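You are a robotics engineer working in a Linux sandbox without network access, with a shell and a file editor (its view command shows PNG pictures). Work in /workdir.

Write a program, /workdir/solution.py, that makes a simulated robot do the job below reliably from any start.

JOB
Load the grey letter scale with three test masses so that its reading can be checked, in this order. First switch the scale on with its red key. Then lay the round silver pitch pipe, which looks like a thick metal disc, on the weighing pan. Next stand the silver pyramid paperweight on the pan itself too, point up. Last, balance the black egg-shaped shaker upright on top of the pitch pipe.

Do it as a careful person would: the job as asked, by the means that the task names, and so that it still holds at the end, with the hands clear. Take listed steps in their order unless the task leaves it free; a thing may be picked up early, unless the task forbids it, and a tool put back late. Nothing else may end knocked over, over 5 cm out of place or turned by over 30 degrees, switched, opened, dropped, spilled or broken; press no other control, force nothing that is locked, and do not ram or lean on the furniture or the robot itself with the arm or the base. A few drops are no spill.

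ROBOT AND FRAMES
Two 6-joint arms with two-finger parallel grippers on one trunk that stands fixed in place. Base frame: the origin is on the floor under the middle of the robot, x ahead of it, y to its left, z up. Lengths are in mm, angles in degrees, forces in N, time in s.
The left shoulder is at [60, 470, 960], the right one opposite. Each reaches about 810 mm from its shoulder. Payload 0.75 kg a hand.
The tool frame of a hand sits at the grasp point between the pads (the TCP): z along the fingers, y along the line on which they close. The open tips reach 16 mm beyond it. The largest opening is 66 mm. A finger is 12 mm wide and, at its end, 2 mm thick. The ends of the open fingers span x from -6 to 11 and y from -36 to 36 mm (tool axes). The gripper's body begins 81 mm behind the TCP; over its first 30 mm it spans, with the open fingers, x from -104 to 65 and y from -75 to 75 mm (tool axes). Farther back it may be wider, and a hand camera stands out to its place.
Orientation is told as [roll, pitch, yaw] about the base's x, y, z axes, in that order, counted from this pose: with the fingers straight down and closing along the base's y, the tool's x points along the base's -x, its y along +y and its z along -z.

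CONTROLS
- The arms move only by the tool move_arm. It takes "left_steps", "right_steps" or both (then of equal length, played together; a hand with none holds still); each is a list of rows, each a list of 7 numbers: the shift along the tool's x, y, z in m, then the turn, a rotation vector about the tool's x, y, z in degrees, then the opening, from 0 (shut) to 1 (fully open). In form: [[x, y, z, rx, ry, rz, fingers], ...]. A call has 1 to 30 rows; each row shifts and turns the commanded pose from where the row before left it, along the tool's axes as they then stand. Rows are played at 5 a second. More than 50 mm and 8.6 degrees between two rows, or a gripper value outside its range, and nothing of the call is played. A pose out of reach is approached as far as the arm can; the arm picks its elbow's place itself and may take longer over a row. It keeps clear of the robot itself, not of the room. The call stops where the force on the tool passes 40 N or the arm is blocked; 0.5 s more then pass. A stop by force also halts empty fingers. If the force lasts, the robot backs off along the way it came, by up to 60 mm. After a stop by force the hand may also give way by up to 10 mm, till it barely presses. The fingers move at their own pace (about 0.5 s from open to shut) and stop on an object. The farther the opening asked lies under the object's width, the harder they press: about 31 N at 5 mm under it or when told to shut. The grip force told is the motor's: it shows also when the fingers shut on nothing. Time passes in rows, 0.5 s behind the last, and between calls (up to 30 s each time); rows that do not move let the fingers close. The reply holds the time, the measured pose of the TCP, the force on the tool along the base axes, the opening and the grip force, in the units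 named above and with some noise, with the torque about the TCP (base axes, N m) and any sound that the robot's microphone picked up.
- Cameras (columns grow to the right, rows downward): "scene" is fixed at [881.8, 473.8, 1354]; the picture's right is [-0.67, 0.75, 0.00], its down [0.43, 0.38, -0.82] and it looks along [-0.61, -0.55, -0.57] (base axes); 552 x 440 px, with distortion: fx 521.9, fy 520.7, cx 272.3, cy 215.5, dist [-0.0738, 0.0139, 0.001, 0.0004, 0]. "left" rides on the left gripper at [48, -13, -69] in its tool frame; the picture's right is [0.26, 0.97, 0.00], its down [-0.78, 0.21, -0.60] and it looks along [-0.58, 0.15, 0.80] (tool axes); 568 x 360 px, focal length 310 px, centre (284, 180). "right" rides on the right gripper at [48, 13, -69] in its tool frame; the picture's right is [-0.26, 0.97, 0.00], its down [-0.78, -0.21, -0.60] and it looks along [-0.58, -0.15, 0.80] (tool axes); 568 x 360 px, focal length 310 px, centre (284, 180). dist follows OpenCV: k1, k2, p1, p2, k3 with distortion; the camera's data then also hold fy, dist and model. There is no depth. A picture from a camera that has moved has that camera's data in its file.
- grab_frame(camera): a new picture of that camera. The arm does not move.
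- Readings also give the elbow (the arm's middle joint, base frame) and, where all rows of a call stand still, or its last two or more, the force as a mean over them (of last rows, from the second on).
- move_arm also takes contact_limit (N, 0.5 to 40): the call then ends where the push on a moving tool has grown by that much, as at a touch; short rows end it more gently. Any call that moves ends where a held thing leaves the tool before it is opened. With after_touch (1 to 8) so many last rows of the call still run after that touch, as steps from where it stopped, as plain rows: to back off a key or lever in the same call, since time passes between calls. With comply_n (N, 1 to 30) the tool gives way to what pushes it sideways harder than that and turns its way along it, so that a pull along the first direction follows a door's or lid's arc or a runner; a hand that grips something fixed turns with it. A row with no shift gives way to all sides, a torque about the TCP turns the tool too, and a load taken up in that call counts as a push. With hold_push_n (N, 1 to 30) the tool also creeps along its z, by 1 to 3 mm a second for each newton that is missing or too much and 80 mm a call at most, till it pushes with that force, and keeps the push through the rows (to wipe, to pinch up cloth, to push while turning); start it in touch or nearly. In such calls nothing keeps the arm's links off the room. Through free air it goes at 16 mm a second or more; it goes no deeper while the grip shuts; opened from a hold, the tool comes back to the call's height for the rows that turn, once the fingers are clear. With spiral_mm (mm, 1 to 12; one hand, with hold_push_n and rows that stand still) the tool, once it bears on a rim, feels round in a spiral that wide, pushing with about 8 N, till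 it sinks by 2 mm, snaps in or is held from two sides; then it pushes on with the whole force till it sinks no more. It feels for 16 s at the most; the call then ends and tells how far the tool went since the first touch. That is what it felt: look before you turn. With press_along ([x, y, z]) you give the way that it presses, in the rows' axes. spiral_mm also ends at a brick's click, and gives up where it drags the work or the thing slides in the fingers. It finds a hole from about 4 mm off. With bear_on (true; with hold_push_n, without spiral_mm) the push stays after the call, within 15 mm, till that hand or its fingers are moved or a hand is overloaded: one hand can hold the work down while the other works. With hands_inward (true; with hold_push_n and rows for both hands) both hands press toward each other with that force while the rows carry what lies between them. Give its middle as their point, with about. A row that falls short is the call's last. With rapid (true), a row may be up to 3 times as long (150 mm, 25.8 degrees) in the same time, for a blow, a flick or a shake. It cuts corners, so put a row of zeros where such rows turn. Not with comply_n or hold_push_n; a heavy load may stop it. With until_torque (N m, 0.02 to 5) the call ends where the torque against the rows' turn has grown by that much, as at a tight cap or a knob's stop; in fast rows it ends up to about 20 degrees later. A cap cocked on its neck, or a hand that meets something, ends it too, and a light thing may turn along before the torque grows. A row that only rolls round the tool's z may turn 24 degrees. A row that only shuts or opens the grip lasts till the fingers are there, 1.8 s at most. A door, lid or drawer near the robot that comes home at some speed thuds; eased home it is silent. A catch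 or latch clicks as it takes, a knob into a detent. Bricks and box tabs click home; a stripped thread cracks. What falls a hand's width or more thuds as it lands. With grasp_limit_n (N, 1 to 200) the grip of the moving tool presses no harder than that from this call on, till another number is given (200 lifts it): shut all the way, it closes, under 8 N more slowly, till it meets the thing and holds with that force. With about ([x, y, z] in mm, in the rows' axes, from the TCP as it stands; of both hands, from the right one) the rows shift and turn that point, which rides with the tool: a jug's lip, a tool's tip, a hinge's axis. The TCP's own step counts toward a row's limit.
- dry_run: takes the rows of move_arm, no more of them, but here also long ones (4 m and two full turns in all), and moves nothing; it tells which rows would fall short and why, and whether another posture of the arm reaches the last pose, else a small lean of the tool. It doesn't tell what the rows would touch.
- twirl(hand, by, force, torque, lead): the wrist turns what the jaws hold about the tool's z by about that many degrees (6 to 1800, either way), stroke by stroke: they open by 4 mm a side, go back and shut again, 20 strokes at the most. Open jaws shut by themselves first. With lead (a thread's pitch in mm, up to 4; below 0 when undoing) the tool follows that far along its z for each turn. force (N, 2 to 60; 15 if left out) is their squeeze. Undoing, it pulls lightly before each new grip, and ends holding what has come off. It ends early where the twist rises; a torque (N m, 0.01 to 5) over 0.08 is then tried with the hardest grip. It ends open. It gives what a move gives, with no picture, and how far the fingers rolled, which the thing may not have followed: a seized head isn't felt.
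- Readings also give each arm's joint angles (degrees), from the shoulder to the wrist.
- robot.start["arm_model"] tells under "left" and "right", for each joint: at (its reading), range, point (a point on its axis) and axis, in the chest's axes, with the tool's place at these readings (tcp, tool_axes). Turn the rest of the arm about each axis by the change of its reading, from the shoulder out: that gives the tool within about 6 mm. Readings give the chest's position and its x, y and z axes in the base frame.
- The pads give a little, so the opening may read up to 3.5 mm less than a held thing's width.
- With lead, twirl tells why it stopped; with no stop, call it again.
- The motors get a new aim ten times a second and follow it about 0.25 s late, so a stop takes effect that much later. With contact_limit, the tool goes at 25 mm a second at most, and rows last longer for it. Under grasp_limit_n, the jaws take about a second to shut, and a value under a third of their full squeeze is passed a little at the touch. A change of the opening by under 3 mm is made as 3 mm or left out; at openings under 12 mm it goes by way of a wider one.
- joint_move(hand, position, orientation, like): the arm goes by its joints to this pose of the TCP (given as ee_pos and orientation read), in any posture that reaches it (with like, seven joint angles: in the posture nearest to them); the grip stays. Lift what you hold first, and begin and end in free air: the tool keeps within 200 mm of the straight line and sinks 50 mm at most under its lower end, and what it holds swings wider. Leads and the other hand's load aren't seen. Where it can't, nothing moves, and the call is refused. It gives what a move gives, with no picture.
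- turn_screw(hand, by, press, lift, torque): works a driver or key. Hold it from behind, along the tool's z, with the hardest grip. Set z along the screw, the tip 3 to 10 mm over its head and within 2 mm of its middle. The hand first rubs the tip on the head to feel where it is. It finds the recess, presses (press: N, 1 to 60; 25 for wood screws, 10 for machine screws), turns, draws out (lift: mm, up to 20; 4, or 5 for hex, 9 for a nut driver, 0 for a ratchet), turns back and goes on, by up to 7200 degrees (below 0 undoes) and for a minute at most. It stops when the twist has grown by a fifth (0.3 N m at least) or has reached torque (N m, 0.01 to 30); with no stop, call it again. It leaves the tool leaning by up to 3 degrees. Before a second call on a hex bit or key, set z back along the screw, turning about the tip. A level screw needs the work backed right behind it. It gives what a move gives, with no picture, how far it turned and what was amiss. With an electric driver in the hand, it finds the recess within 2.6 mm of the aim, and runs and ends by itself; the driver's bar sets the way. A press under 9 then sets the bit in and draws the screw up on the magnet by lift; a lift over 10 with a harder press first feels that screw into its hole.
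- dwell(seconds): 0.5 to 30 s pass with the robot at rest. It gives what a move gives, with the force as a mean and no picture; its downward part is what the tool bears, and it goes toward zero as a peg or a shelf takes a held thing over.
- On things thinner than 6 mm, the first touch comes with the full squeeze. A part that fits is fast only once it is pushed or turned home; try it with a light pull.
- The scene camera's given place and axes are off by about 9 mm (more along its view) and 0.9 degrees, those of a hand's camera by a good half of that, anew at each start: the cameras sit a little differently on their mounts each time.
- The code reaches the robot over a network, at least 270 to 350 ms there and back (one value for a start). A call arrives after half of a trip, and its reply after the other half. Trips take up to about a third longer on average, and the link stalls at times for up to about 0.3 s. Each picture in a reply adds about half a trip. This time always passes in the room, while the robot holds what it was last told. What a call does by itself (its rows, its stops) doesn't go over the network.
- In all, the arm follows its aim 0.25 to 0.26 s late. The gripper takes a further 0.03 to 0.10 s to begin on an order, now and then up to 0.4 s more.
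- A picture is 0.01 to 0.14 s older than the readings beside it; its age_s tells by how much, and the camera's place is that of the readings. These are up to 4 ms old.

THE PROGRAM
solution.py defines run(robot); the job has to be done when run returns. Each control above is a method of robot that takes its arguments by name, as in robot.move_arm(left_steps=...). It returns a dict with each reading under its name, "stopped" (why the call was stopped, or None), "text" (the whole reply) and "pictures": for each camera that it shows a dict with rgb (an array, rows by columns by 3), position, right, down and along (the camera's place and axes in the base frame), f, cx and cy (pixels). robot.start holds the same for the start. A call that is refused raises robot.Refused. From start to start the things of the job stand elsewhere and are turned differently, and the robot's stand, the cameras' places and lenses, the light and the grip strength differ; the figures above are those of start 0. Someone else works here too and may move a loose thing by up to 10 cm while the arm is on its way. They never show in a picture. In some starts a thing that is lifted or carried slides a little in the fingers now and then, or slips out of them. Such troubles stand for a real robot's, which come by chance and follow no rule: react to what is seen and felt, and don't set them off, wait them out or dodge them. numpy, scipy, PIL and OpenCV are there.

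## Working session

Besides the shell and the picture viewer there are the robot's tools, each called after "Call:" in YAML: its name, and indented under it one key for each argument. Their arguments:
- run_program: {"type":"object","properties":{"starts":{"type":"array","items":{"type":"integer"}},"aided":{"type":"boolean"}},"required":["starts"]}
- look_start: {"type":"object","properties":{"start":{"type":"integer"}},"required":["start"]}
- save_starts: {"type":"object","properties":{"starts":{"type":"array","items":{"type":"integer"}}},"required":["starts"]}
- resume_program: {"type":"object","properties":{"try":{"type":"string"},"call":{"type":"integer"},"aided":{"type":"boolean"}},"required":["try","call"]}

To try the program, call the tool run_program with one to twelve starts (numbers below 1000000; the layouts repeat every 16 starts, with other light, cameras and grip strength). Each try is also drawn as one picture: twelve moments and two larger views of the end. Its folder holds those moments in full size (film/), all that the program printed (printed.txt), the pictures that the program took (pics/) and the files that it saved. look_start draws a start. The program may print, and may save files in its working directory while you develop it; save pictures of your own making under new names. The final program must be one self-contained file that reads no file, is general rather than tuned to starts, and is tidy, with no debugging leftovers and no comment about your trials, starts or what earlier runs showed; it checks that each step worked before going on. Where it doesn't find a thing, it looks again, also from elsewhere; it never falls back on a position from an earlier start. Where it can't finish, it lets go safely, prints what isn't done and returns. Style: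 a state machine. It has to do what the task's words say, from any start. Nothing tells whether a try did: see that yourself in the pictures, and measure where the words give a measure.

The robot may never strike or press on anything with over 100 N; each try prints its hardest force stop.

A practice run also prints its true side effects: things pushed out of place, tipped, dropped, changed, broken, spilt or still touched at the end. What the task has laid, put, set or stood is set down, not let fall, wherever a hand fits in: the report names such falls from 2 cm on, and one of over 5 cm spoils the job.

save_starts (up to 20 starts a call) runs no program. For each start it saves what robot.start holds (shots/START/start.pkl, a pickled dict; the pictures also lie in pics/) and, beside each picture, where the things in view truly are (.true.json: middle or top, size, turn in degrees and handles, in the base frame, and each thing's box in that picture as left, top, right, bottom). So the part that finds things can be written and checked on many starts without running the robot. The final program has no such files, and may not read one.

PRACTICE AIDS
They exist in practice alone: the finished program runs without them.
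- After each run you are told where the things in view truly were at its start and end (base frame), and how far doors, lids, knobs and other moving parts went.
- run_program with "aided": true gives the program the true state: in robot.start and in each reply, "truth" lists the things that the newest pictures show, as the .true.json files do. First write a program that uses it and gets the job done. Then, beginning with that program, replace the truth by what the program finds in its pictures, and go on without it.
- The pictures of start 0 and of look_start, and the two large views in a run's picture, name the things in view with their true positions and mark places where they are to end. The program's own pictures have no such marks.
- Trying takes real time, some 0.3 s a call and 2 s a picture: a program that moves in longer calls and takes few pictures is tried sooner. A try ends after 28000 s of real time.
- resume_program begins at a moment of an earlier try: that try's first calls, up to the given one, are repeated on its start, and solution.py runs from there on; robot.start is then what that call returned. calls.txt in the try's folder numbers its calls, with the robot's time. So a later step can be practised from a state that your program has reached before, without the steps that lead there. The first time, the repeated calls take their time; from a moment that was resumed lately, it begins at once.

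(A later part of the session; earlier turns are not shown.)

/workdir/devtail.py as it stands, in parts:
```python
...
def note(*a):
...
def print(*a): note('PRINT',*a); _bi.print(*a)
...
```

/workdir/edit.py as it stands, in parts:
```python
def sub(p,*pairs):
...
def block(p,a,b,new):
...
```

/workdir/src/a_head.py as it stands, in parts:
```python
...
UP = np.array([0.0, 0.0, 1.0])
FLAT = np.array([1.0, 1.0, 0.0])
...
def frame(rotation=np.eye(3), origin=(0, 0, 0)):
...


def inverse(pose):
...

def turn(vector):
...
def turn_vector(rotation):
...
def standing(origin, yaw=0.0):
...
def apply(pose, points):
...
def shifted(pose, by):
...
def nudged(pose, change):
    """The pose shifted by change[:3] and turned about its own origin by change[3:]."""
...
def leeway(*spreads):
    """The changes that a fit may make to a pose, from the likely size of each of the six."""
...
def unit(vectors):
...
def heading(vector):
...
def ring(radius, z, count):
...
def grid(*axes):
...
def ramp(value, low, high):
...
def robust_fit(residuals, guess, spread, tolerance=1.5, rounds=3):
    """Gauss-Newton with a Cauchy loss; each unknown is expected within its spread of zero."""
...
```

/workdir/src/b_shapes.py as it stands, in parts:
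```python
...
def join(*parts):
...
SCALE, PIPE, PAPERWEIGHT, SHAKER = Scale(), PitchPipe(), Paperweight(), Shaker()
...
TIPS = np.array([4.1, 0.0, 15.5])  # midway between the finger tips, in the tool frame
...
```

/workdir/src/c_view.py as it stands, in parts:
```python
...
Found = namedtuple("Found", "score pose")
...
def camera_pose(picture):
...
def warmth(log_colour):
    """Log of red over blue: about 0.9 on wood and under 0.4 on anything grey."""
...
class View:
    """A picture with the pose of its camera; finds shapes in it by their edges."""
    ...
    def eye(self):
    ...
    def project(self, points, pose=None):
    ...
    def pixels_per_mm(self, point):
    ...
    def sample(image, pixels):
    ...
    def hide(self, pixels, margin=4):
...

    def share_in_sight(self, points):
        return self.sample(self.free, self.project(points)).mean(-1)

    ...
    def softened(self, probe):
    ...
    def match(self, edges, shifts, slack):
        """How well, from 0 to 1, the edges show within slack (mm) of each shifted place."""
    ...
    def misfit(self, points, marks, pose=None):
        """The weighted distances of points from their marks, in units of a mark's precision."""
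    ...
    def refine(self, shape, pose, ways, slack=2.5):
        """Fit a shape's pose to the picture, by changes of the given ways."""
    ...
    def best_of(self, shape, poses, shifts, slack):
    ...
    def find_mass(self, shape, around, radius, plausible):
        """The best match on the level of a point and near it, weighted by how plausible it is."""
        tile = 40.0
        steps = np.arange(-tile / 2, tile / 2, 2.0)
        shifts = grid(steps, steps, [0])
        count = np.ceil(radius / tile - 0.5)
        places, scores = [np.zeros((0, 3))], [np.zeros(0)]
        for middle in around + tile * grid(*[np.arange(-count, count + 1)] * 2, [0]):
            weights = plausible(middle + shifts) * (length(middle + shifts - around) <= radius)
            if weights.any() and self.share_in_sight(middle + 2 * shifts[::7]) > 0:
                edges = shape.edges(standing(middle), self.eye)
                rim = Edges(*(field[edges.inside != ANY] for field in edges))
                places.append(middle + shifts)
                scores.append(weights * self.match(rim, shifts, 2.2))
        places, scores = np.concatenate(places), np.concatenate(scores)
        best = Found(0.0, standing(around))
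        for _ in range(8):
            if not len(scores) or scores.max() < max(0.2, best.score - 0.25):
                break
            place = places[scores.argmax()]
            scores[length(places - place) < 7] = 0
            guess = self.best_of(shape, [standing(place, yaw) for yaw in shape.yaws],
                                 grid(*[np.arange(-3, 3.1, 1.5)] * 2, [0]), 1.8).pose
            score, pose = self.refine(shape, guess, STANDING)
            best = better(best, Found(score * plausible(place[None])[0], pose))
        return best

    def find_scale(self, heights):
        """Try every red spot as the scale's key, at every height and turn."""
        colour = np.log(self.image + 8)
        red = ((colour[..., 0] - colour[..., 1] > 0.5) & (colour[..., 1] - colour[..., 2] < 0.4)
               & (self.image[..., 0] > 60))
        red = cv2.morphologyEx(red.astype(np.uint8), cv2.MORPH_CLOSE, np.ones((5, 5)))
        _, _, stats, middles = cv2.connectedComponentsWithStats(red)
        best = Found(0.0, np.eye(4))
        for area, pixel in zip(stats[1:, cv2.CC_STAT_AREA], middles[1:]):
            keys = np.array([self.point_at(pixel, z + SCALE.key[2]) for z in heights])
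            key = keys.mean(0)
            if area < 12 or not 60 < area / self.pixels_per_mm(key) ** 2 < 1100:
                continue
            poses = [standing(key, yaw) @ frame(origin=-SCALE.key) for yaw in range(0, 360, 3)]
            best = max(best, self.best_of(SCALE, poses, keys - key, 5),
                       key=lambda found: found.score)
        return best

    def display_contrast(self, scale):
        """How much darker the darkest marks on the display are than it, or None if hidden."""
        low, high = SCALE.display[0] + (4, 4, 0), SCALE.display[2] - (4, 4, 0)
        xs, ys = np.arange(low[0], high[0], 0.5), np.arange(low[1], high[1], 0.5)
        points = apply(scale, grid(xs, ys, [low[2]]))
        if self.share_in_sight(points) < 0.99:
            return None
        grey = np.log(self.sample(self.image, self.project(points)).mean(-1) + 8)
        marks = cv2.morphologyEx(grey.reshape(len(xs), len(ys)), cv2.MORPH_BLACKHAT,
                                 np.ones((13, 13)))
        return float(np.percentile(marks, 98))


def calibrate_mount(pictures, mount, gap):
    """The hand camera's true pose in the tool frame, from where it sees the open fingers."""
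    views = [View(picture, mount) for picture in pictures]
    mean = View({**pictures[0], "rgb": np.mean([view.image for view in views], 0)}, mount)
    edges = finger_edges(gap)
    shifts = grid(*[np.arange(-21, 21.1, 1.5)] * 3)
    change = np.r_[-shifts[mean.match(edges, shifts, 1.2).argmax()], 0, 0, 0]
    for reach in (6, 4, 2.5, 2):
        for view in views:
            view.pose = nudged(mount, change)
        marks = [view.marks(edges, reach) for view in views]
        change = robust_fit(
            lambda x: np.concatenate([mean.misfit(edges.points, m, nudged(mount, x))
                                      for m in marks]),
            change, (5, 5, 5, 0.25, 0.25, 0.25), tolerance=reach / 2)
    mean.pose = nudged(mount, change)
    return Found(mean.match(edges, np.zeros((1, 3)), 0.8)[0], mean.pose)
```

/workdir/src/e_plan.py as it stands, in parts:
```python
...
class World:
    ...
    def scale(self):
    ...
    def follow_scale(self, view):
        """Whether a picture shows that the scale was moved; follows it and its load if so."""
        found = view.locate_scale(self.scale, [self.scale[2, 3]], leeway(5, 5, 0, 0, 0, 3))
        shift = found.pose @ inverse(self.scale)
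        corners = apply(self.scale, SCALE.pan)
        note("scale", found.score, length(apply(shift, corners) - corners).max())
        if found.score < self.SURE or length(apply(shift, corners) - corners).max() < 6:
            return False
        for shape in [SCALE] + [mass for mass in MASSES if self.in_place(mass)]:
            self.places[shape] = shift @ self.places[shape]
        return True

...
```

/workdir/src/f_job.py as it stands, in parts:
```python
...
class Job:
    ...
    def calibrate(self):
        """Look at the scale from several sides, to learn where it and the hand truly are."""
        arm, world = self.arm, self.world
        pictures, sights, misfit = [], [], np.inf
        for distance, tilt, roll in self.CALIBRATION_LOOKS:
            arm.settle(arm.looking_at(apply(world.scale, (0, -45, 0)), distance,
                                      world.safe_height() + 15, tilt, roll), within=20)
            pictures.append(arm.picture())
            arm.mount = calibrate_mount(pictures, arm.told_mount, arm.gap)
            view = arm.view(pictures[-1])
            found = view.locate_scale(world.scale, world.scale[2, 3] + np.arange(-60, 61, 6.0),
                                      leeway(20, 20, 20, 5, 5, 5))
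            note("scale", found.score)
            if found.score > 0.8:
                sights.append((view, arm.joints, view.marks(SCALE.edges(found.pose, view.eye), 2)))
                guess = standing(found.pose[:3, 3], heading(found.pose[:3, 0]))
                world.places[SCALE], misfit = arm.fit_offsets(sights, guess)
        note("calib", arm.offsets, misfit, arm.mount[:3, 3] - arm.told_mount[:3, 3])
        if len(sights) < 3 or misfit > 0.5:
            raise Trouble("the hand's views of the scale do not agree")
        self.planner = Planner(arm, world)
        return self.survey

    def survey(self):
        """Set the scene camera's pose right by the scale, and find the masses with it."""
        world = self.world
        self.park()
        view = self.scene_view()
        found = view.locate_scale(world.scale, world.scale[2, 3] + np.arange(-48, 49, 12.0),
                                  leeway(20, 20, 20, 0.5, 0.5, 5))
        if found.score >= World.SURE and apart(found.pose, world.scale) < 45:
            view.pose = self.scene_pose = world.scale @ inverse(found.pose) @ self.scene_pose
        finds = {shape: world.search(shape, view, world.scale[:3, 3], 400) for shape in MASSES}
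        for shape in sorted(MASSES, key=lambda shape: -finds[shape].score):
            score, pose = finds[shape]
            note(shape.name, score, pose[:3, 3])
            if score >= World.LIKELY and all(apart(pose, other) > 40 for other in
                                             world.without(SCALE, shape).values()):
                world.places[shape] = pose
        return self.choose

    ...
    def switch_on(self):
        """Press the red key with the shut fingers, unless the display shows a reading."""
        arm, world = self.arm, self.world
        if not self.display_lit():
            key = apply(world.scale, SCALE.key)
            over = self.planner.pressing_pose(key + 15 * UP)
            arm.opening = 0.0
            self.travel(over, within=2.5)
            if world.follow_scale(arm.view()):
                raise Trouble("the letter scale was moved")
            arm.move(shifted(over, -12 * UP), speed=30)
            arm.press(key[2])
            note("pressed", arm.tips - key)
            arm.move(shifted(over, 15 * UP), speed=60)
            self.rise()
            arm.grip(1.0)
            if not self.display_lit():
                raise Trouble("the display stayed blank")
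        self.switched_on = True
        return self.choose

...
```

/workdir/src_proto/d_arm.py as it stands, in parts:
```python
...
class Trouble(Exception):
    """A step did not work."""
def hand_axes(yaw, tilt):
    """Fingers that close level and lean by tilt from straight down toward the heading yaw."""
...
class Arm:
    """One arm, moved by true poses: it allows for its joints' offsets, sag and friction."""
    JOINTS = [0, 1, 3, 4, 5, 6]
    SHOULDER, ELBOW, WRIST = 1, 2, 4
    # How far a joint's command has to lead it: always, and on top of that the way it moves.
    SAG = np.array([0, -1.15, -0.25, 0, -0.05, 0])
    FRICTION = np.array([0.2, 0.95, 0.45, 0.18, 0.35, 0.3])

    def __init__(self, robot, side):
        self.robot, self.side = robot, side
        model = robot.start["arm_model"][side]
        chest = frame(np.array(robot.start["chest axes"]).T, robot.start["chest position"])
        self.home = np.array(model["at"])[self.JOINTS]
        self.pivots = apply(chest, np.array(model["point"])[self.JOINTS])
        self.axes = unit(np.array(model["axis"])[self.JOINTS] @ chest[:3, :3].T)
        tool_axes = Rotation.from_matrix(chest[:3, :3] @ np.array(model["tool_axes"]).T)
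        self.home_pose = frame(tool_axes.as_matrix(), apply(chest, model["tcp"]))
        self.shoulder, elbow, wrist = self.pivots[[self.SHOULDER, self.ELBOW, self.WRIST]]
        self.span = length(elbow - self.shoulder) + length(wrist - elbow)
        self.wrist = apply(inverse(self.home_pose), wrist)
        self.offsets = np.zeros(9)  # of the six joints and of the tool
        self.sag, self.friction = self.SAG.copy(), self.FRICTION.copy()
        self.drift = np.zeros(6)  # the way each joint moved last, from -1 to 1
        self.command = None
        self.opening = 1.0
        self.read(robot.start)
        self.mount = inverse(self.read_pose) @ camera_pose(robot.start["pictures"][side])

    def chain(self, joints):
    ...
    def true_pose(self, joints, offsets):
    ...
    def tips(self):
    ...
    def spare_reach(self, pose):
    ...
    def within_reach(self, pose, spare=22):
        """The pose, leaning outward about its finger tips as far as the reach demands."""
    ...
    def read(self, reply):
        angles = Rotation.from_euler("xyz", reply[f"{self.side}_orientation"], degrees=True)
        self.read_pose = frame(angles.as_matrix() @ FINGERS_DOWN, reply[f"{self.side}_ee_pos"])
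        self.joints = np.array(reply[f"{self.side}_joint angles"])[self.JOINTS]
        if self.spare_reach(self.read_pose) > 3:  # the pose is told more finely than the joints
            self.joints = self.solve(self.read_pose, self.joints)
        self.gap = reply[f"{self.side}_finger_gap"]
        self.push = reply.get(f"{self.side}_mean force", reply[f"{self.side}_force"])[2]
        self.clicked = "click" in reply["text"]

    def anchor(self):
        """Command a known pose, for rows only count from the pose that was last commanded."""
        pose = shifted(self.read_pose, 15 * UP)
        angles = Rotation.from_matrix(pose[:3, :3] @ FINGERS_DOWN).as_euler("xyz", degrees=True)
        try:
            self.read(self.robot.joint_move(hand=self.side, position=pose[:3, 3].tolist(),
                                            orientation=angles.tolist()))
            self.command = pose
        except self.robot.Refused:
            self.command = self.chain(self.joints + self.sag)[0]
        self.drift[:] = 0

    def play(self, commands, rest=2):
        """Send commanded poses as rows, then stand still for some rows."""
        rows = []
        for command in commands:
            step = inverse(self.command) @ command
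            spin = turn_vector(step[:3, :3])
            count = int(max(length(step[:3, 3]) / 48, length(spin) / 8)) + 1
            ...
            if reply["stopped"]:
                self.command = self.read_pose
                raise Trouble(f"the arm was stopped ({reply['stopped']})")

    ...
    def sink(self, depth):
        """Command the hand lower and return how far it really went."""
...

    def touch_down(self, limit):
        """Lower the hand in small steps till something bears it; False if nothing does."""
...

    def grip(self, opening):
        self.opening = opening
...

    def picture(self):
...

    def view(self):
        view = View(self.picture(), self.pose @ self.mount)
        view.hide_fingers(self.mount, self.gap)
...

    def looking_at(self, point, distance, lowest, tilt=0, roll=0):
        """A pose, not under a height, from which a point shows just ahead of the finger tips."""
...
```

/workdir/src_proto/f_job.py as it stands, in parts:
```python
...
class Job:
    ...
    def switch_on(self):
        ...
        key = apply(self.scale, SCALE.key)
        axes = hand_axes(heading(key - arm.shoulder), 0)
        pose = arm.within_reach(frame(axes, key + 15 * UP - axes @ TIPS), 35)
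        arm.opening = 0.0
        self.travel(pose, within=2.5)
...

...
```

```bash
        """See once more that the display is lit and that the load stands."""
        world = self.world
        self.switched_on = self.display_lit()
        for shape in (PAPERWEIGHT, SHAKER):
            foot = world.places[shape][:3, 3]
            self.travel(self.arm.looking_at(foot, 200, world.safe_height(), -15))
            self.insist_on(shape, self.arm.view())
        self.checked = self.switched_on and all(map(world.in_place, MASSES))
        if not self.checked:
            raise Trouble("the last look showed the job undone")
        return self.finish

    def recover(self):
        """Put down what the hand holds and get it clear; then try again or give up."""
        arm = self.arm
        if self.held is not None:
            if arm.gap > 5 and not self.putting_back:
                self.putting_back = True
                return self.carry
            if arm.gap > 5:
                arm.lower(self.world.desk, 0)
            self.let_go()
        elif self.planner and arm.pose[2, 3] < self.world.safe_height() - 45:
            arm.move(arm.within_reach(drawn_back(arm.pose, 50)), speed=60)
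        arm.grip(1.0)
        if not arm.anchored:
            arm.anchor()
        if self.setbacks >= self.PATIENCE:
            return self.finish
        return self.choose if self.planner else self.make_room

    def finish(self):
        self.park()

    # ---- looking

    def scene_view(self):
        view = View(self.robot.grab_frame(camera="scene")["pictures"]["scene"], self.scene_pose)
        for arm in self.arms * bool(self.planner):
            view.hide_arm(arm)
        return view

    def views_of_the_room(self):
        """A view by the scene camera, then views by each hand from high up."""
        yield self.scene_view()
        for self.arm in self.arms:
            shoulder = self.arm.shoulder
            for bearing, reach in grid((20, 50, -10), (380, 560)):
                point = apply(standing(shoulder, -np.sign(shoulder[1]) * bearing), (reach, 0, -150))
                self.arm.settle(self.arm.looking_at(point, 350, shoulder[2] + 90, -20), within=20)
                view = self.arm.view()
                self.park()
                yield view

    def views_of_the_desk(self):
        """Views round the scale, each with the score that a find needs in it."""
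        world = self.world
        self.park()
        scene = self.scene_view()
        yield scene, World.SURE
        for point in apply(world.scale, np.r_[[(0, 0, 0)], ring(190, 0, 6), ring(330, 0, 9)]):
            if length((point - self.arm.shoulder) * FLAT) < 820 and point[0] > 230:
                self.travel(self.arm.looking_at(point, 280, world.safe_height() + 60, -20))
                yield self.arm.view(), World.SURE
        yield scene, 0.45

    def display_lit(self):
        arm, world = self.arm, self.world
        for roll in (0, 30, -30):
            point = apply(world.scale, SCALE.display.mean(0) + (10, 0, 0))
            self.travel(arm.looking_at(point, 200, world.safe_height(), -15, roll))
            view = arm.view()
            world.observe(view)
            found = view.refine(SCALE, world.scale, STANDING, 4)
            contrast = view.display_contrast(found.pose)
            note("display", found.score, contrast)
            if found.score >= World.LIKELY and contrast is not None:
                return contrast > 0.2
            world.follow_scale(self.scene_view())
        raise Trouble("the display cannot be seen")

    def insist_on(self, shape, view):
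        """Forget the place of a mass that a close view does not show."""
        if not self.world.look_for(shape, view):
            self.world.empty[shape].append(self.world.places.pop(shape)[:3, 3])
            raise Trouble(f"the {shape.name} is not to be seen where it was")

    def has_slid(self):
        """Follow the held mass by the opening and by the camera; tells whether it has slid."""
        arm, shape = self.arm, self.mass
        if arm.gap <= 5:
            raise Trouble(f"the {shape.name} slipped out of the fingers")
        before = arm.pose @ self.held
        if arm.gap < self.grip_gap - 1.5:
            radii, levels = shape.profile[:0:-1].T
            slide = (np.interp(arm.gap / 2 + 0.7, radii, levels)
                     - apply(inverse(self.held), TIPS)[2])
            self.held, self.grip_gap = self.held @ frame(origin=-slide * UP), arm.gap
            note("BIG SLIDE", arm.gap, slide)
            if apart(before, self.world.places[shape]) < apart(before, standing(self.goal())):
                self.putting_back = True
            return True
        view = arm.view()
        guess = view.best_of(shape, [before], grid([0], [0], np.arange(0, -14, -1.0)), 1.2).pose
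        stayed = view.refine(shape, before, leeway(0, 0, 2, 0, 0, 0), 1.5)
        found = view.refine(shape, guess, leeway(0, 0, 2, 0, 0, 0), 1.5)
        note("hold", arm.gap, stayed.score, stayed.pose[2, 3] - before[2, 3], found.score, found.pose[2, 3] - before[2, 3], apply(inverse(self.world.scale), before[:3, 3]))
        if found.score < max(0.45, stayed.score - 0.02) or before[2, 3] - found.pose[2, 3] < 2.5:
            return False
        self.held = inverse(arm.pose) @ found.pose
        note("SLID")
        return True

    # ---- moving

    def goal(self):
        """The point that the foot of the mass in hand is to stand on."""
        world = self.world
        if self.held is not None and self.putting_back:
            return world.places[self.mass][:3, 3]
        if self.mass is SHAKER:
            return apply(world.places[PIPE], PIPE.height * UP)
        return apply(world.scale, self.spots[self.mass])

    def grasp_pose(self, grasp=None):
        _, yaw, tilt = grasp or self.grasp
        return grasp_pose(self.mass, self.world.places[self.mass], yaw, tilt)

    def best_grasp(self):
        grasps = self.planner.transfers(self.mass, self.goal())
        if not grasps:
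            raise Trouble(f"the {self.mass.name} is out of reach")
        note("grasp", self.mass.name, *grasps[0])
        return grasps[0]

    def raised(self, pose):
        rise = max(self.world.safe_height() - pose[2, 3], 0)
        return self.arm.within_reach(shifted(pose, rise * UP))

    def rise(self):
        self.arm.settle(self.raised(self.arm.pose), within=20)

    def travel(self, pose, within=8.0):
        """Take the empty hand up, over everything and down to a pose."""
        ends = [self.raised(self.arm.pose), self.raised(pose)]
        self.arm.settle(*ends * bool(apart(self.arm.pose, pose) > 10), pose, within=within)

    def park(self):
        arm = self.arm
        outward = unit((arm.pose[:3, 3] - arm.shoulder) * FLAT)
        rest = frame(hand_axes(heading(outward), 0), arm.shoulder + 250 * outward + 150 * UP)
        if length(rest[:3, 3] - arm.pose[:3, 3]) > 40:
            clear = self.raised(arm.pose) if self.planner else arm.pose
            arm.settle(arm.within_reach(shifted(clear, 30 * UP)), rest, within=30)

    def let_go(self):
        """Open the fingers and draw back to where the camera sees what they held."""
        arm = self.arm
        place = arm.pose @ self.held
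        self.world.places[self.mass] = standing(place[:3, 3], heading(place[:3, 0]))
        self.held = None
        arm.grip(1.0)
        pose = arm.pose
        arm.move(shifted(pose, 5 * UP), arm.within_reach(drawn_back(pose, 80), 12), speed=60)
        arm.settle(arm.within_reach(standing_off(pose)), within=10)

    def report(self):
        steps = {"the letter scale is not switched on": self.switched_on,
                 "the pitch pipe is not on the pan": PIPE in self.loaded,
                 "the paperweight is not on the pan": PAPERWEIGHT in self.loaded,
                 "the shaker is not on the pitch pipe": SHAKER in self.loaded,
                 "the last look has not confirmed the load": self.checked}
        undone = [step for step, done in steps.items() if not done]
        print("Not done: " + "; ".join(undone) if undone else "The scale is on and loaded.")


def run(robot):
    Job(robot).run()
E
python3 - <<'E'
from edit import *
sub('src/e_plan.py',('''    def pan_spots(self):
        """Spots in the scale's frame for the pipe, unless it lies there, and the paperweight."""''','''    def pan_spots(self, pipe_stays):
        """Spots on the pan, in the scale's frame, for the pipe and the paperweight."""'''),('''        if world.in_place(PIPE):
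            pipe_spots''','''        if pipe_stays:
            pipe_spots'''))
s=open('devtail.py').read().replace('j.places','j.world.places').replace("j is None or j.arm is None","j is None or j.arm.command is None").replace("off=j.arm.offsets.copy())","off=j.arm.offsets.copy(),held=j.held,mass=j.mass and j.mass.name)")
open('devtail.py','w').write(s)
E
cat > n.sh <<'E'
#!/bin/bash
# compact notes: n.sh run [grep -v pattern]
cat /workdir/runs/$1/notes.txt | grep -v -E "${2:-^$}" | sed -E 's/^\[[0-9]*\] (sunk|key) / /; s/^\[[0-9]*\] (look|scale|else|off|hold|grasp|down|grip)/\1/; s/pitch pipe/pipe/; s/paperweight/pyr/; s/STATE /#/' | tr '\n' ';' | sed 's/  */ /g; s/\[ /[/g'; echo
E
chmod +x n.sh; ./build.sh
```

```text
Traceback (most recent call last):
  File "<stdin>", line 79, in <module>
  File "/workdir/edit.py", line 4, in sub
    assert s.count(a)==1,(p,a,s.count(a))
           ^^^^^^^^^^^^^
AssertionError: ('src/c_view.py', '"pixels normals weights")STANDING', 0)
```

Call:
run_program:
  starts: [10,6]
  aided: true

```text
start 10: the program ran to its end; ended at 10 s after 5 calls; force stops 0; side effects: none; picture: runs/011_start10/film.png
truly, at the start (base frame, mm): letter scale power key middle [464.0, 117.0, 832.0], slid to -0.0 (shut 0.0, open 3.0); pitch pipe middle [416.0, 3.0, 816.0], turned 59.0 degrees; letter scale weighing pan top [555.0, 73.0, 841.0], turned -136.0 degrees; pyramid paperweight middle [664.0, 166.0, 844.0], turned 117.0 degrees; tall hand shaker middle [579.0, 256.0, 842.0], turned -13.0 degrees; letter scale tare key middle [444.0, 97.0, 832.0], slid to -0.0 (shut 0.0, open 3.0); letter scale middle [538.0, 91.0, 819.0], turned -136.0 degrees; letter scale pan middle [555.0, 73.0, 839.0], slid to -0.0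 (shut -1.0, open 6.0); certificate middle [702.0, 295.0, 808.0], its own corners [[683.0, 422.0, 808.0], [576.0, 319.0, 808.0], [722.0, 168.0, 809.0], [829.0, 270.0, 808.0]], 100% lying open; paper shredder start key middle [255.0, -263.0, 690.0], slid to -0.0 (shut 0.0, open 3.0); paper shredder power switch middle [204.0, -311.0, 693.0], turned to -0.0 degrees (shut 0.0, open 24.0)
truly, at the end (base frame, mm): letter scale power key middle [464.0, 117.0, 832.0], slid to -0.0 (shut 0.0, open 3.0); pitch pipe middle [416.0, 3.0, 816.0], turned 59.0 degrees; letter scale weighing pan top [555.0, 73.0, 841.0], turned -136.0 degrees; pyramid paperweight middle [664.0, 166.0, 844.0], turned 117.0 degrees; tall hand shaker middle [579.0, 256.0, 842.0], turned -13.0 degrees; letter scale tare key middle [444.0, 97.0, 832.0], slid to -0.0 (shut 0.0, open 3.0); paper shredder power switch middle [204.0, -311.0, 693.0], turned to -0.0 degrees (shut 0.0, open 24.0); paper shredder start key middle [255.0, -263.0, 690.0], slid to -0.0 (shut 0.0, open 3.0)
truly, parts that move: letter scale power key slides from 0 (shut) to 3 (open) mm: -0 at the start, -0 to -0 on the way, -0 at the end; letter scale tare key slides from 0 (shut) to 3 (open) mm: -0 at the start, -0 to -0 on the way, -0 at the end; letter scale pan slides from -1 (shut) to 6 (open) mm: -0 at the start, -0 to -0 on the way, -0 at the end; paper shredder start key slides from 0 (shut) to 3 (open) mm: -0 at the start, -0 to -0 on the way, -0 at the end; paper shredder power switch turns from 0 (shut) to 24 (open) degrees: -0 at the start, -0 to -0 on the way, -0 at the end
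Traceback (most recent call last):
  File "solution.py", line 1415, in run
    try: j.run()
         ~~~~~^^
  File "solution.py", line 1008, in run
    state = state()
  File "solution.py", line 1028, in find_scale
    found = view.locate_scale(np.eye(4), heights, leeway(20, 20, 20, 2, 2, 5))
            ^^^^^^^^^^^^^^^^^
AttributeError: 'View' object has no attribute 'locate_scale'

start 6: the program ran to its end; ended at 12 s after 5 calls; force stops 0; side effects: none; picture: runs/011_start6/film.png
truly, at the start (base frame, mm): letter scale power key middle [470.0, 47.0, 824.0], slid to -0.0 (shut 0.0, open 3.0); pitch pipe middle [318.0, 20.0, 808.0], turned -138.0 degrees; letter scale weighing pan top [560.0, 1.0, 833.0], turned -137.0 degrees; pyramid paperweight middle [655.0, 94.0, 836.0], turned -133.0 degrees; tall hand shaker middle [492.0, 180.0, 834.0], turned -106.0 degrees; letter scale tare key middle [450.0, 28.0, 824.0], slid to -0.0 (shut 0.0, open 3.0); letter scale pan middle [560.0, 1.0, 831.0], slid to -0.0 (shut -1.0, open 6.0); letter scale middle [543.0, 19.0, 811.0], turned -137.0 degrees
truly, at the end (base frame, mm): letter scale power key middle [470.0, 47.0, 824.0], slid to -0.0 (shut 0.0, open 3.0); pitch pipe middle [318.0, 20.0, 808.0], turned -138.0 degrees; letter scale weighing pan top [560.0, 1.0, 833.0], turned -137.0 degrees; pyramid paperweight middle [655.0, 94.0, 836.0], turned -133.0 degrees; tall hand shaker middle [492.0, 180.0, 834.0], turned -106.0 degrees; paper shredder start key middle [252.0, -328.0, 682.0], slid to -0.0 (shut 0.0, open 3.0); paper shredder power switch middle [201.0, -376.0, 685.0], turned to -0.0 degrees (shut 0.0, open 24.0); letter scale tare key middle [450.0, 28.0, 824.0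], slid to -0.0 (shut 0.0, open 3.0)
truly, parts that move: letter scale power key slides from 0 (shut) to 3 (open) mm: -0 at the start, -0 to -0 on the way, -0 at the end; letter scale tare key slides from 0 (shut) to 3 (open) mm: -0 at the start, -0 to -0 on the way, -0 at the end; letter scale pan slides from -1 (shut) to 6 (open) mm: -0 at the start, -0 to -0 on the way, -0 at the end; paper shredder start key slides from 0 (shut) to 3 (open) mm: -0 at the start, -0 to -0 on the way, -0 at the end; paper shredder power switch turns from 0 (shut) to 24 (open) degrees: -0 at the start, -0 to -0 on the way, -0 at the end
Traceback (most recent call last):
  File "solution.py", line 1415, in run
    try: j.run()
         ~~~~~^^
  File "solution.py", line 1008, in run
    state = state()
  File "solution.py", line 1028, in find_scale
    found = view.locate_scale(np.eye(4), heights, leeway(20, 20, 20, 2, 2, 5))
            ^^^^^^^^^^^^^^^^^
AttributeError: 'View' object has no attribute 'locate_scale'
```

```bash
cd /workdir && python3 - <<'E'
from edit import *
sub('src/c_view.py',
('''"pixels normals weights")
''','''"pixels normals weights")
STANDING = leeway(5, 5, 0.6, 0, 0, 10)


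def better(*finds):
    return max(finds, key=lambda found: found.score)
'''),
('''            best = max(best, self.best_of(SCALE, poses, keys - key, 5),
                       key=lambda found: found.score)
        return best
''','''            best = better(best, self.best_of(SCALE, poses, keys - key, 5))
        return best

    def locate_scale(self, heights, ways, guess=None):
        """The scale where it is expected if it shows there, or else wherever it does."""
        def fitted(pose):
            return self.refine(SCALE, self.refine(SCALE, pose, ways, 9).pose, ways, 4)

        found = NOTHING if guess is None else fitted(guess)
        if found.score < 0.85:
            other = self.find_scale(heights)
            found = better(found, fitted(other.pose)) if other.score else found
        return found
'''),
('''        best = Found(0.0, np.eye(4))
''','''        best = NOTHING
'''),
('''        best = Found(0.0, standing(around))
''','''        best = NOTHING
'''),
('''STANDING = leeway(5, 5, 0.6, 0, 0, 10)
''','''NOTHING = Found(0.0, np.eye(4))
STANDING = leeway(5, 5, 0.6, 0, 0, 10)
'''),
('''        low, high = SCALE.display[0] + (4, 4, 0), SCALE.display[2] - (4, 4, 0)''','''        low, high = SCALE.display[0] + (20, 4, 0), SCALE.display[2] - (20, 4, 0)'''),
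('''    def share_in_sight(self, points):''','''    def hide_arm(self, arm):
        hand = apply(arm.pose, np.r_[grid((-104, 65), (-75, 75), (-81, -150)),
                                     grid((0,), (-38, 38), (16,))])
        self.hide(self.project(hand))
        joints = [arm.shoulder, arm.elbow, apply(arm.pose, arm.wrist), hand.mean(0)]
        for link in zip(joints, joints[1:]):
            self.hide(self.project(np.array(link)), round(45 * self.pixels_per_mm(link[1])))

    def wood_around(self, points):
        """The share of the surroundings of each point that has the colour of wood."""
        around = self.project(points[:, None] + ring(50, 0, 8))
        return ramp(warmth(self.sample(self.softened(8.0), around)), 0.45, 0.65).mean(-1)

    def share_in_sight(self, points):'''),
('''    mean.pose = nudged(mount, change)
    return Found(mean.match(edges, np.zeros((1, 3)), 0.8)[0], mean.pose)
''','''    return nudged(mount, change)
'''))
sub('src/d_arm.py',
('''        self.command = None
''','''        self.command, self.anchored = None, False
'''),
('''        self.mount = inverse(self.read_pose) @ camera_pose(robot.start["pictures"][side])
''','''        self.told_mount = inverse(self.read_pose) @ camera_pose(robot.start["pictures"][side])
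        self.mount = self.told_mount
'''),
('''        self.clicked = "click" in reply["text"]
''','''        self.elbow = np.array(reply[f"{self.side}_elbow"])
        self.clicked = "click" in str(reply.get("heard"))
'''),
('''        self.drift[:] = 0
''','''        self.drift, self.anchored = np.zeros(6), True
'''),
('''                self.command = self.read_pose
''','''                self.command, self.anchored = self.read_pose, False
'''))
block('src/d_arm.py','    def touch_down(','    def grip(','''    def lower(self, level, beyond):
        """Lower the tips in steps to a level and beyond; tells whether something bore the hand."""
        held_back, free_push = 0.0, self.push
        while self.tips[2] > level - beyond:
            held_back = max(held_back + 2.1 - self.sink(2.5), 0)
            note("sunk %.1f/%.1f/%.0f" % (self.tips[2] - level, held_back, self.push))
            free_push = free_push if held_back else self.push
            doubt = 1 if self.tips[2] < level + 3 else 2.5  # higher up it may be mere friction
            if held_back > 3 * doubt or self.push - max(free_push, 0) > 6 * doubt:
                self.play([shifted(self.command, held_back * UP)], rest=0)
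                return True
        return False

    def press(self, level):
        """Press down on a key whose top is at a level, till it clicks or goes no farther."""
        for _ in range(24):
            self.sink(2.0)
            note("key %.1f/%.0f" % (self.tips[2] - level, self.push))
            if self.clicked or self.push > 30 or self.tips[2] < level - 9:
                return

    def reaches(self, *poses):
        """Whether the robot can take the hand through these poses and keep clear of itself."""
        steps = [inverse(a) @ b for a, b in zip((self.pose,) + poses, poses)]
        rows = [[*(step[:3, 3] / 1000).tolist(), *turn_vector(step[:3, :3]).tolist(), self.opening]
                for step in steps]
        reply = self.robot.dry_run(**{f"{self.side}_steps": rows})
        return f"{self.side} hand would fall short" not in reply

    def fit_offsets(self, sights, scale):
        """Find the offsets and the scale's pose that explain all sights of the scale."""
        def scale_at(x):
            return nudged(scale, np.r_[x[9:12], 0, 0, x[12]])

        def misfits(x):
            points = apply(scale_at(x), SCALE.all_edges.points)
            return np.concatenate([
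                view.misfit(points, marks, self.true_pose(joints, x) @ self.mount) / 3
                for view, joints, marks in sights])

        x = np.r_[self.offsets, np.zeros(4)]
        for tolerance in (100, 3, 0.7):
            x = robust_fit(misfits, x, (*self.OFFSET_SPREAD, 50, 50, 50, 10), tolerance)
        self.offsets = x[:9]
        return scale_at(x), np.abs(misfits(x)).mean()

''')
sub('src/d_arm.py',
('''    FRICTION = np.array([0.2, 0.95, 0.45, 0.18, 0.35, 0.3])
''','''    FRICTION = np.array([0.2, 0.95, 0.45, 0.18, 0.35, 0.3])
    OFFSET_SPREAD = (0.8, 0.6, 0.8, 3, 2, 3, 1.5, 1.5, 1.5)
'''),
('''    def view(self):
        view = View(self.picture(), self.pose @ self.mount)''','''    def view(self, picture=None):
        view = View(picture or self.picture(), self.pose @ self.mount)'''))
block('src/d_arm.py','    def looking_at(',None,'''    def looking_at(self, point, distance, lowest, least_tilt=0, roll=0):
        """A pose, not under a height, from which a point shows just ahead of the finger tips."""
        sight = unit(TIPS + (3, 0, 0) - self.mount[:3, 3])
        for tilt in range(least_tilt, 61):
            for farther in np.arange(distance, distance + 300, 10):
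                origin = point
                for _ in range(3):
                    axes = hand_axes(heading(origin - self.shoulder), tilt) @ turn((0, 0, roll))
                    origin = point - axes @ (self.mount[:3, 3] + farther * sight)
                if origin[2] >= lowest:
                    break
            pose = frame(axes, origin)
            outward = unit((point - self.shoulder) * FLAT)
            outreach = ((apply(pose, [self.wrist, TIPS]) - self.shoulder) @ outward).min()
            if origin[2] >= lowest and self.spare_reach(pose) > 22 and outreach > 170:
                return pose
        raise Trouble("the hand cannot look there")


''')
sub('src/e_plan.py',('view.locate_scale(self.scale, [self.scale[2, 3]], leeway(5, 5, 0, 0, 0, 3))','view.locate_scale([self.scale[2, 3]], leeway(5, 5, 0, 0, 0, 3), self.scale)'))
sub('src/f_job.py',('view.locate_scale(np.eye(4), heights, leeway','view.locate_scale(heights, leeway'),
('''view.locate_scale(world.scale, world.scale[2, 3] + np.arange(-60, 61, 6.0),
                                      leeway(20, 20, 20, 5, 5, 5))''','''view.locate_scale(world.scale[2, 3] + np.arange(-60, 61, 6.0),
                                      leeway(20, 20, 20, 5, 5, 5), world.scale)'''),
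('''view.locate_scale(world.scale, world.scale[2, 3] + np.arange(-48, 49, 12.0),
                                  leeway(20, 20, 20, 0.5, 0.5, 5))''','''view.locate_scale(world.scale[2, 3] + np.arange(-48, 49, 12.0),
                                  leeway(20, 20, 20, 0.5, 0.5, 5))'''),
('''            over = self.planner.pressing_pose(key + 15 * UP)
''','''            axes = hand_axes(heading(key - arm.shoulder), 0)
            over = arm.within_reach(frame(axes, key + 15 * UP - axes @ TIPS), 35)
'''))
E
cat > lint.py <<'E'
import ast,glob,builtins,numpy as np,cv2
from scipy.spatial.transform import Rotation
src=''.join(open(n).read() for n in sorted(glob.glob('src/*.py'))); t=ast.parse(src)
defs=set(dir(builtins))|{'note'}; attrs=set(); used=set(); own=set()
for n in ast.walk(t):
    if isinstance(n,(ast.FunctionDef,ast.ClassDef)): defs.add(n.name); attrs.add(n.name); own.add(n.name)
    if isinstance(n,ast.Name):
        if isinstance(n.ctx,ast.Store): defs.add(n.id); attrs.add(n.id); own.add(n.id)
        else: used.add(n.id)
    if isinstance(n,ast.arg): defs.add(n.arg); own.add(n.arg)
    if isinstance(n,ast.alias): defs.add(n.asname or n.name)
    if isinstance(n,ast.Attribute):
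        if isinstance(n.ctx,ast.Store): attrs.add(n.attr); own.add(n.attr)
        else: used.add(n.attr)
    if isinstance(n,ast.Call) and getattr(n.func,'id','')=='namedtuple': attrs|=set(n.args[1].value.split())
for o in (np,np.linalg,np.ndarray,cv2,Rotation,dict,list,set,str): attrs|=set(dir(o))
attrs|={'start','Refused','move_arm','joint_move','grab_frame','dry_run','_replace','__name__','dwell'}
for n in ast.walk(t):
    if isinstance(n,ast.Name) and n.id not in defs: print('name',n.id,n.lineno)
    if isinstance(n,ast.Attribute) and n.attr not in attrs: print('attr',n.attr,n.lineno)
print('unused',own-used-{'_','__init__'})
print('long',[i+1 for i,l in enumerate(src.split('\n')) if len(l)>100 and 'note(' not in l], 'lines',src.count('\n'))
E
echo 'python3 lint.py' >> build.sh; ./build.sh
```

```text
name trouble 1076
unused {'FULL_GAP', 'reaches'}
long [] lines 1449
```

Call:
run_program:
  starts: [10]
  aided: true

```text
start 10: the program ran to its end; ended at 342 s after 218 calls; force stops 4, the hardest at 40 N; side effects: none; picture: runs/012_start10/film.png
truly, at the start (base frame, mm): letter scale power key middle [464.0, 117.0, 832.0], slid to -0.0 (shut 0.0, open 3.0); pitch pipe middle [416.0, 3.0, 816.0], turned 59.0 degrees; letter scale weighing pan top [555.0, 73.0, 841.0], turned -136.0 degrees; pyramid paperweight middle [664.0, 166.0, 844.0], turned 117.0 degrees; tall hand shaker middle [579.0, 256.0, 842.0], turned -13.0 degrees; letter scale tare key middle [444.0, 97.0, 832.0], slid to -0.0 (shut 0.0, open 3.0); letter scale middle [538.0, 91.0, 819.0], turned -136.0 degrees; letter scale pan middle [555.0, 73.0, 839.0], slid to -0.0 (shut -1.0, open 6.0); certificate middle [702.0, 295.0, 808.0], its own corners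 [[683.0, 422.0, 808.0], [576.0, 319.0, 808.0], [722.0, 168.0, 809.0], [829.0, 270.0, 808.0]], 100% lying open; paper shredder start key middle [255.0, -263.0, 690.0], slid to -0.0 (shut 0.0, open 3.0); paper shredder power switch middle [204.0, -311.0, 693.0], turned to -0.0 degrees (shut 0.0, open 24.0)
truly, at the end (base frame, mm): letter scale power key middle [464.0, 117.0, 832.0], slid to -0.0 (shut 0.0, open 3.0); pitch pipe middle [510.0, 58.0, 848.0], turned 109.0 degrees; letter scale weighing pan top [555.0, 73.0, 840.0], turned -136.0 degrees; pyramid paperweight middle [569.0, 130.0, 876.0], turned 123.0 degrees; tall hand shaker middle [511.0, 57.0, 890.0], turned -43.0 degrees; letter scale tare key middle [444.0, 97.0, 832.0], slid to -0.0 (shut 0.0, open 3.0); paper shredder power switch middle [204.0, -311.0, 693.0], turned to -0.0 degrees (shut 0.0, open 24.0); paper shredder start key middle [255.0, -263.0, 690.0], slid to -0.0 (shut 0.0, open 3.0)
truly, parts that move: letter scale power key slides from 0 (shut) to 3 (open) mm: -0 at the start, -0 to 3 on the way, -0 at the end; letter scale tare key slides from 0 (shut) to 3 (open) mm: -0 at the start, -0 to -0 on the way, -0 at the end; letter scale pan slides from -1 (shut) to 6 (open) mm: -0 at the start, -0 to 4.1 on the way, 0.8 at the end; paper shredder start key slides from 0 (shut) to 3 (open) mm: -0 at the start, -0 to -0 on the way, -0 at the end; paper shredder power switch turns from 0 (shut) to 24 (open) degrees: -0 at the start, -0 to -0 on the way, -0 at the end; internet router pairing key slides from 0 (shut) to 3 (open) mm: -0 at the start, -0 to -0 on the way, -0 at the end; internet router power switch turns from 0 (shut) to 24 (open) degrees: 24 at the start, 24 to 24 on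 the way, 24 at the end; internet router right aerial turns from 0 (shut) to 80 (open) degrees: 0 at the start, 0 to 0 on the way, 0 at the end
Setback: the arm was stopped (stopped in row 3 (left hand): the force on the tool passed its limit at 40 N (the readings are from after the stop); the commanded pose is now the measured one)
Setback: the arm was stopped (stopped in row 3 (left hand): the force on the tool passed its limit at 40 N (the readings are from after the stop); the commanded pose is now the measured one)
Setback: the arm was stopped (stopped in row 3 (left hand): the force on the tool passed its limit at 40 N (the readings are from after the stop); the commanded pose is now the measured one)
Setback: the arm was stopped (stopped in row 3 (left hand): the force on the tool passed its limit at 40 N (the readings are from after the stop); the commanded pose is now the measured one)
The scale is on and loaded.
```

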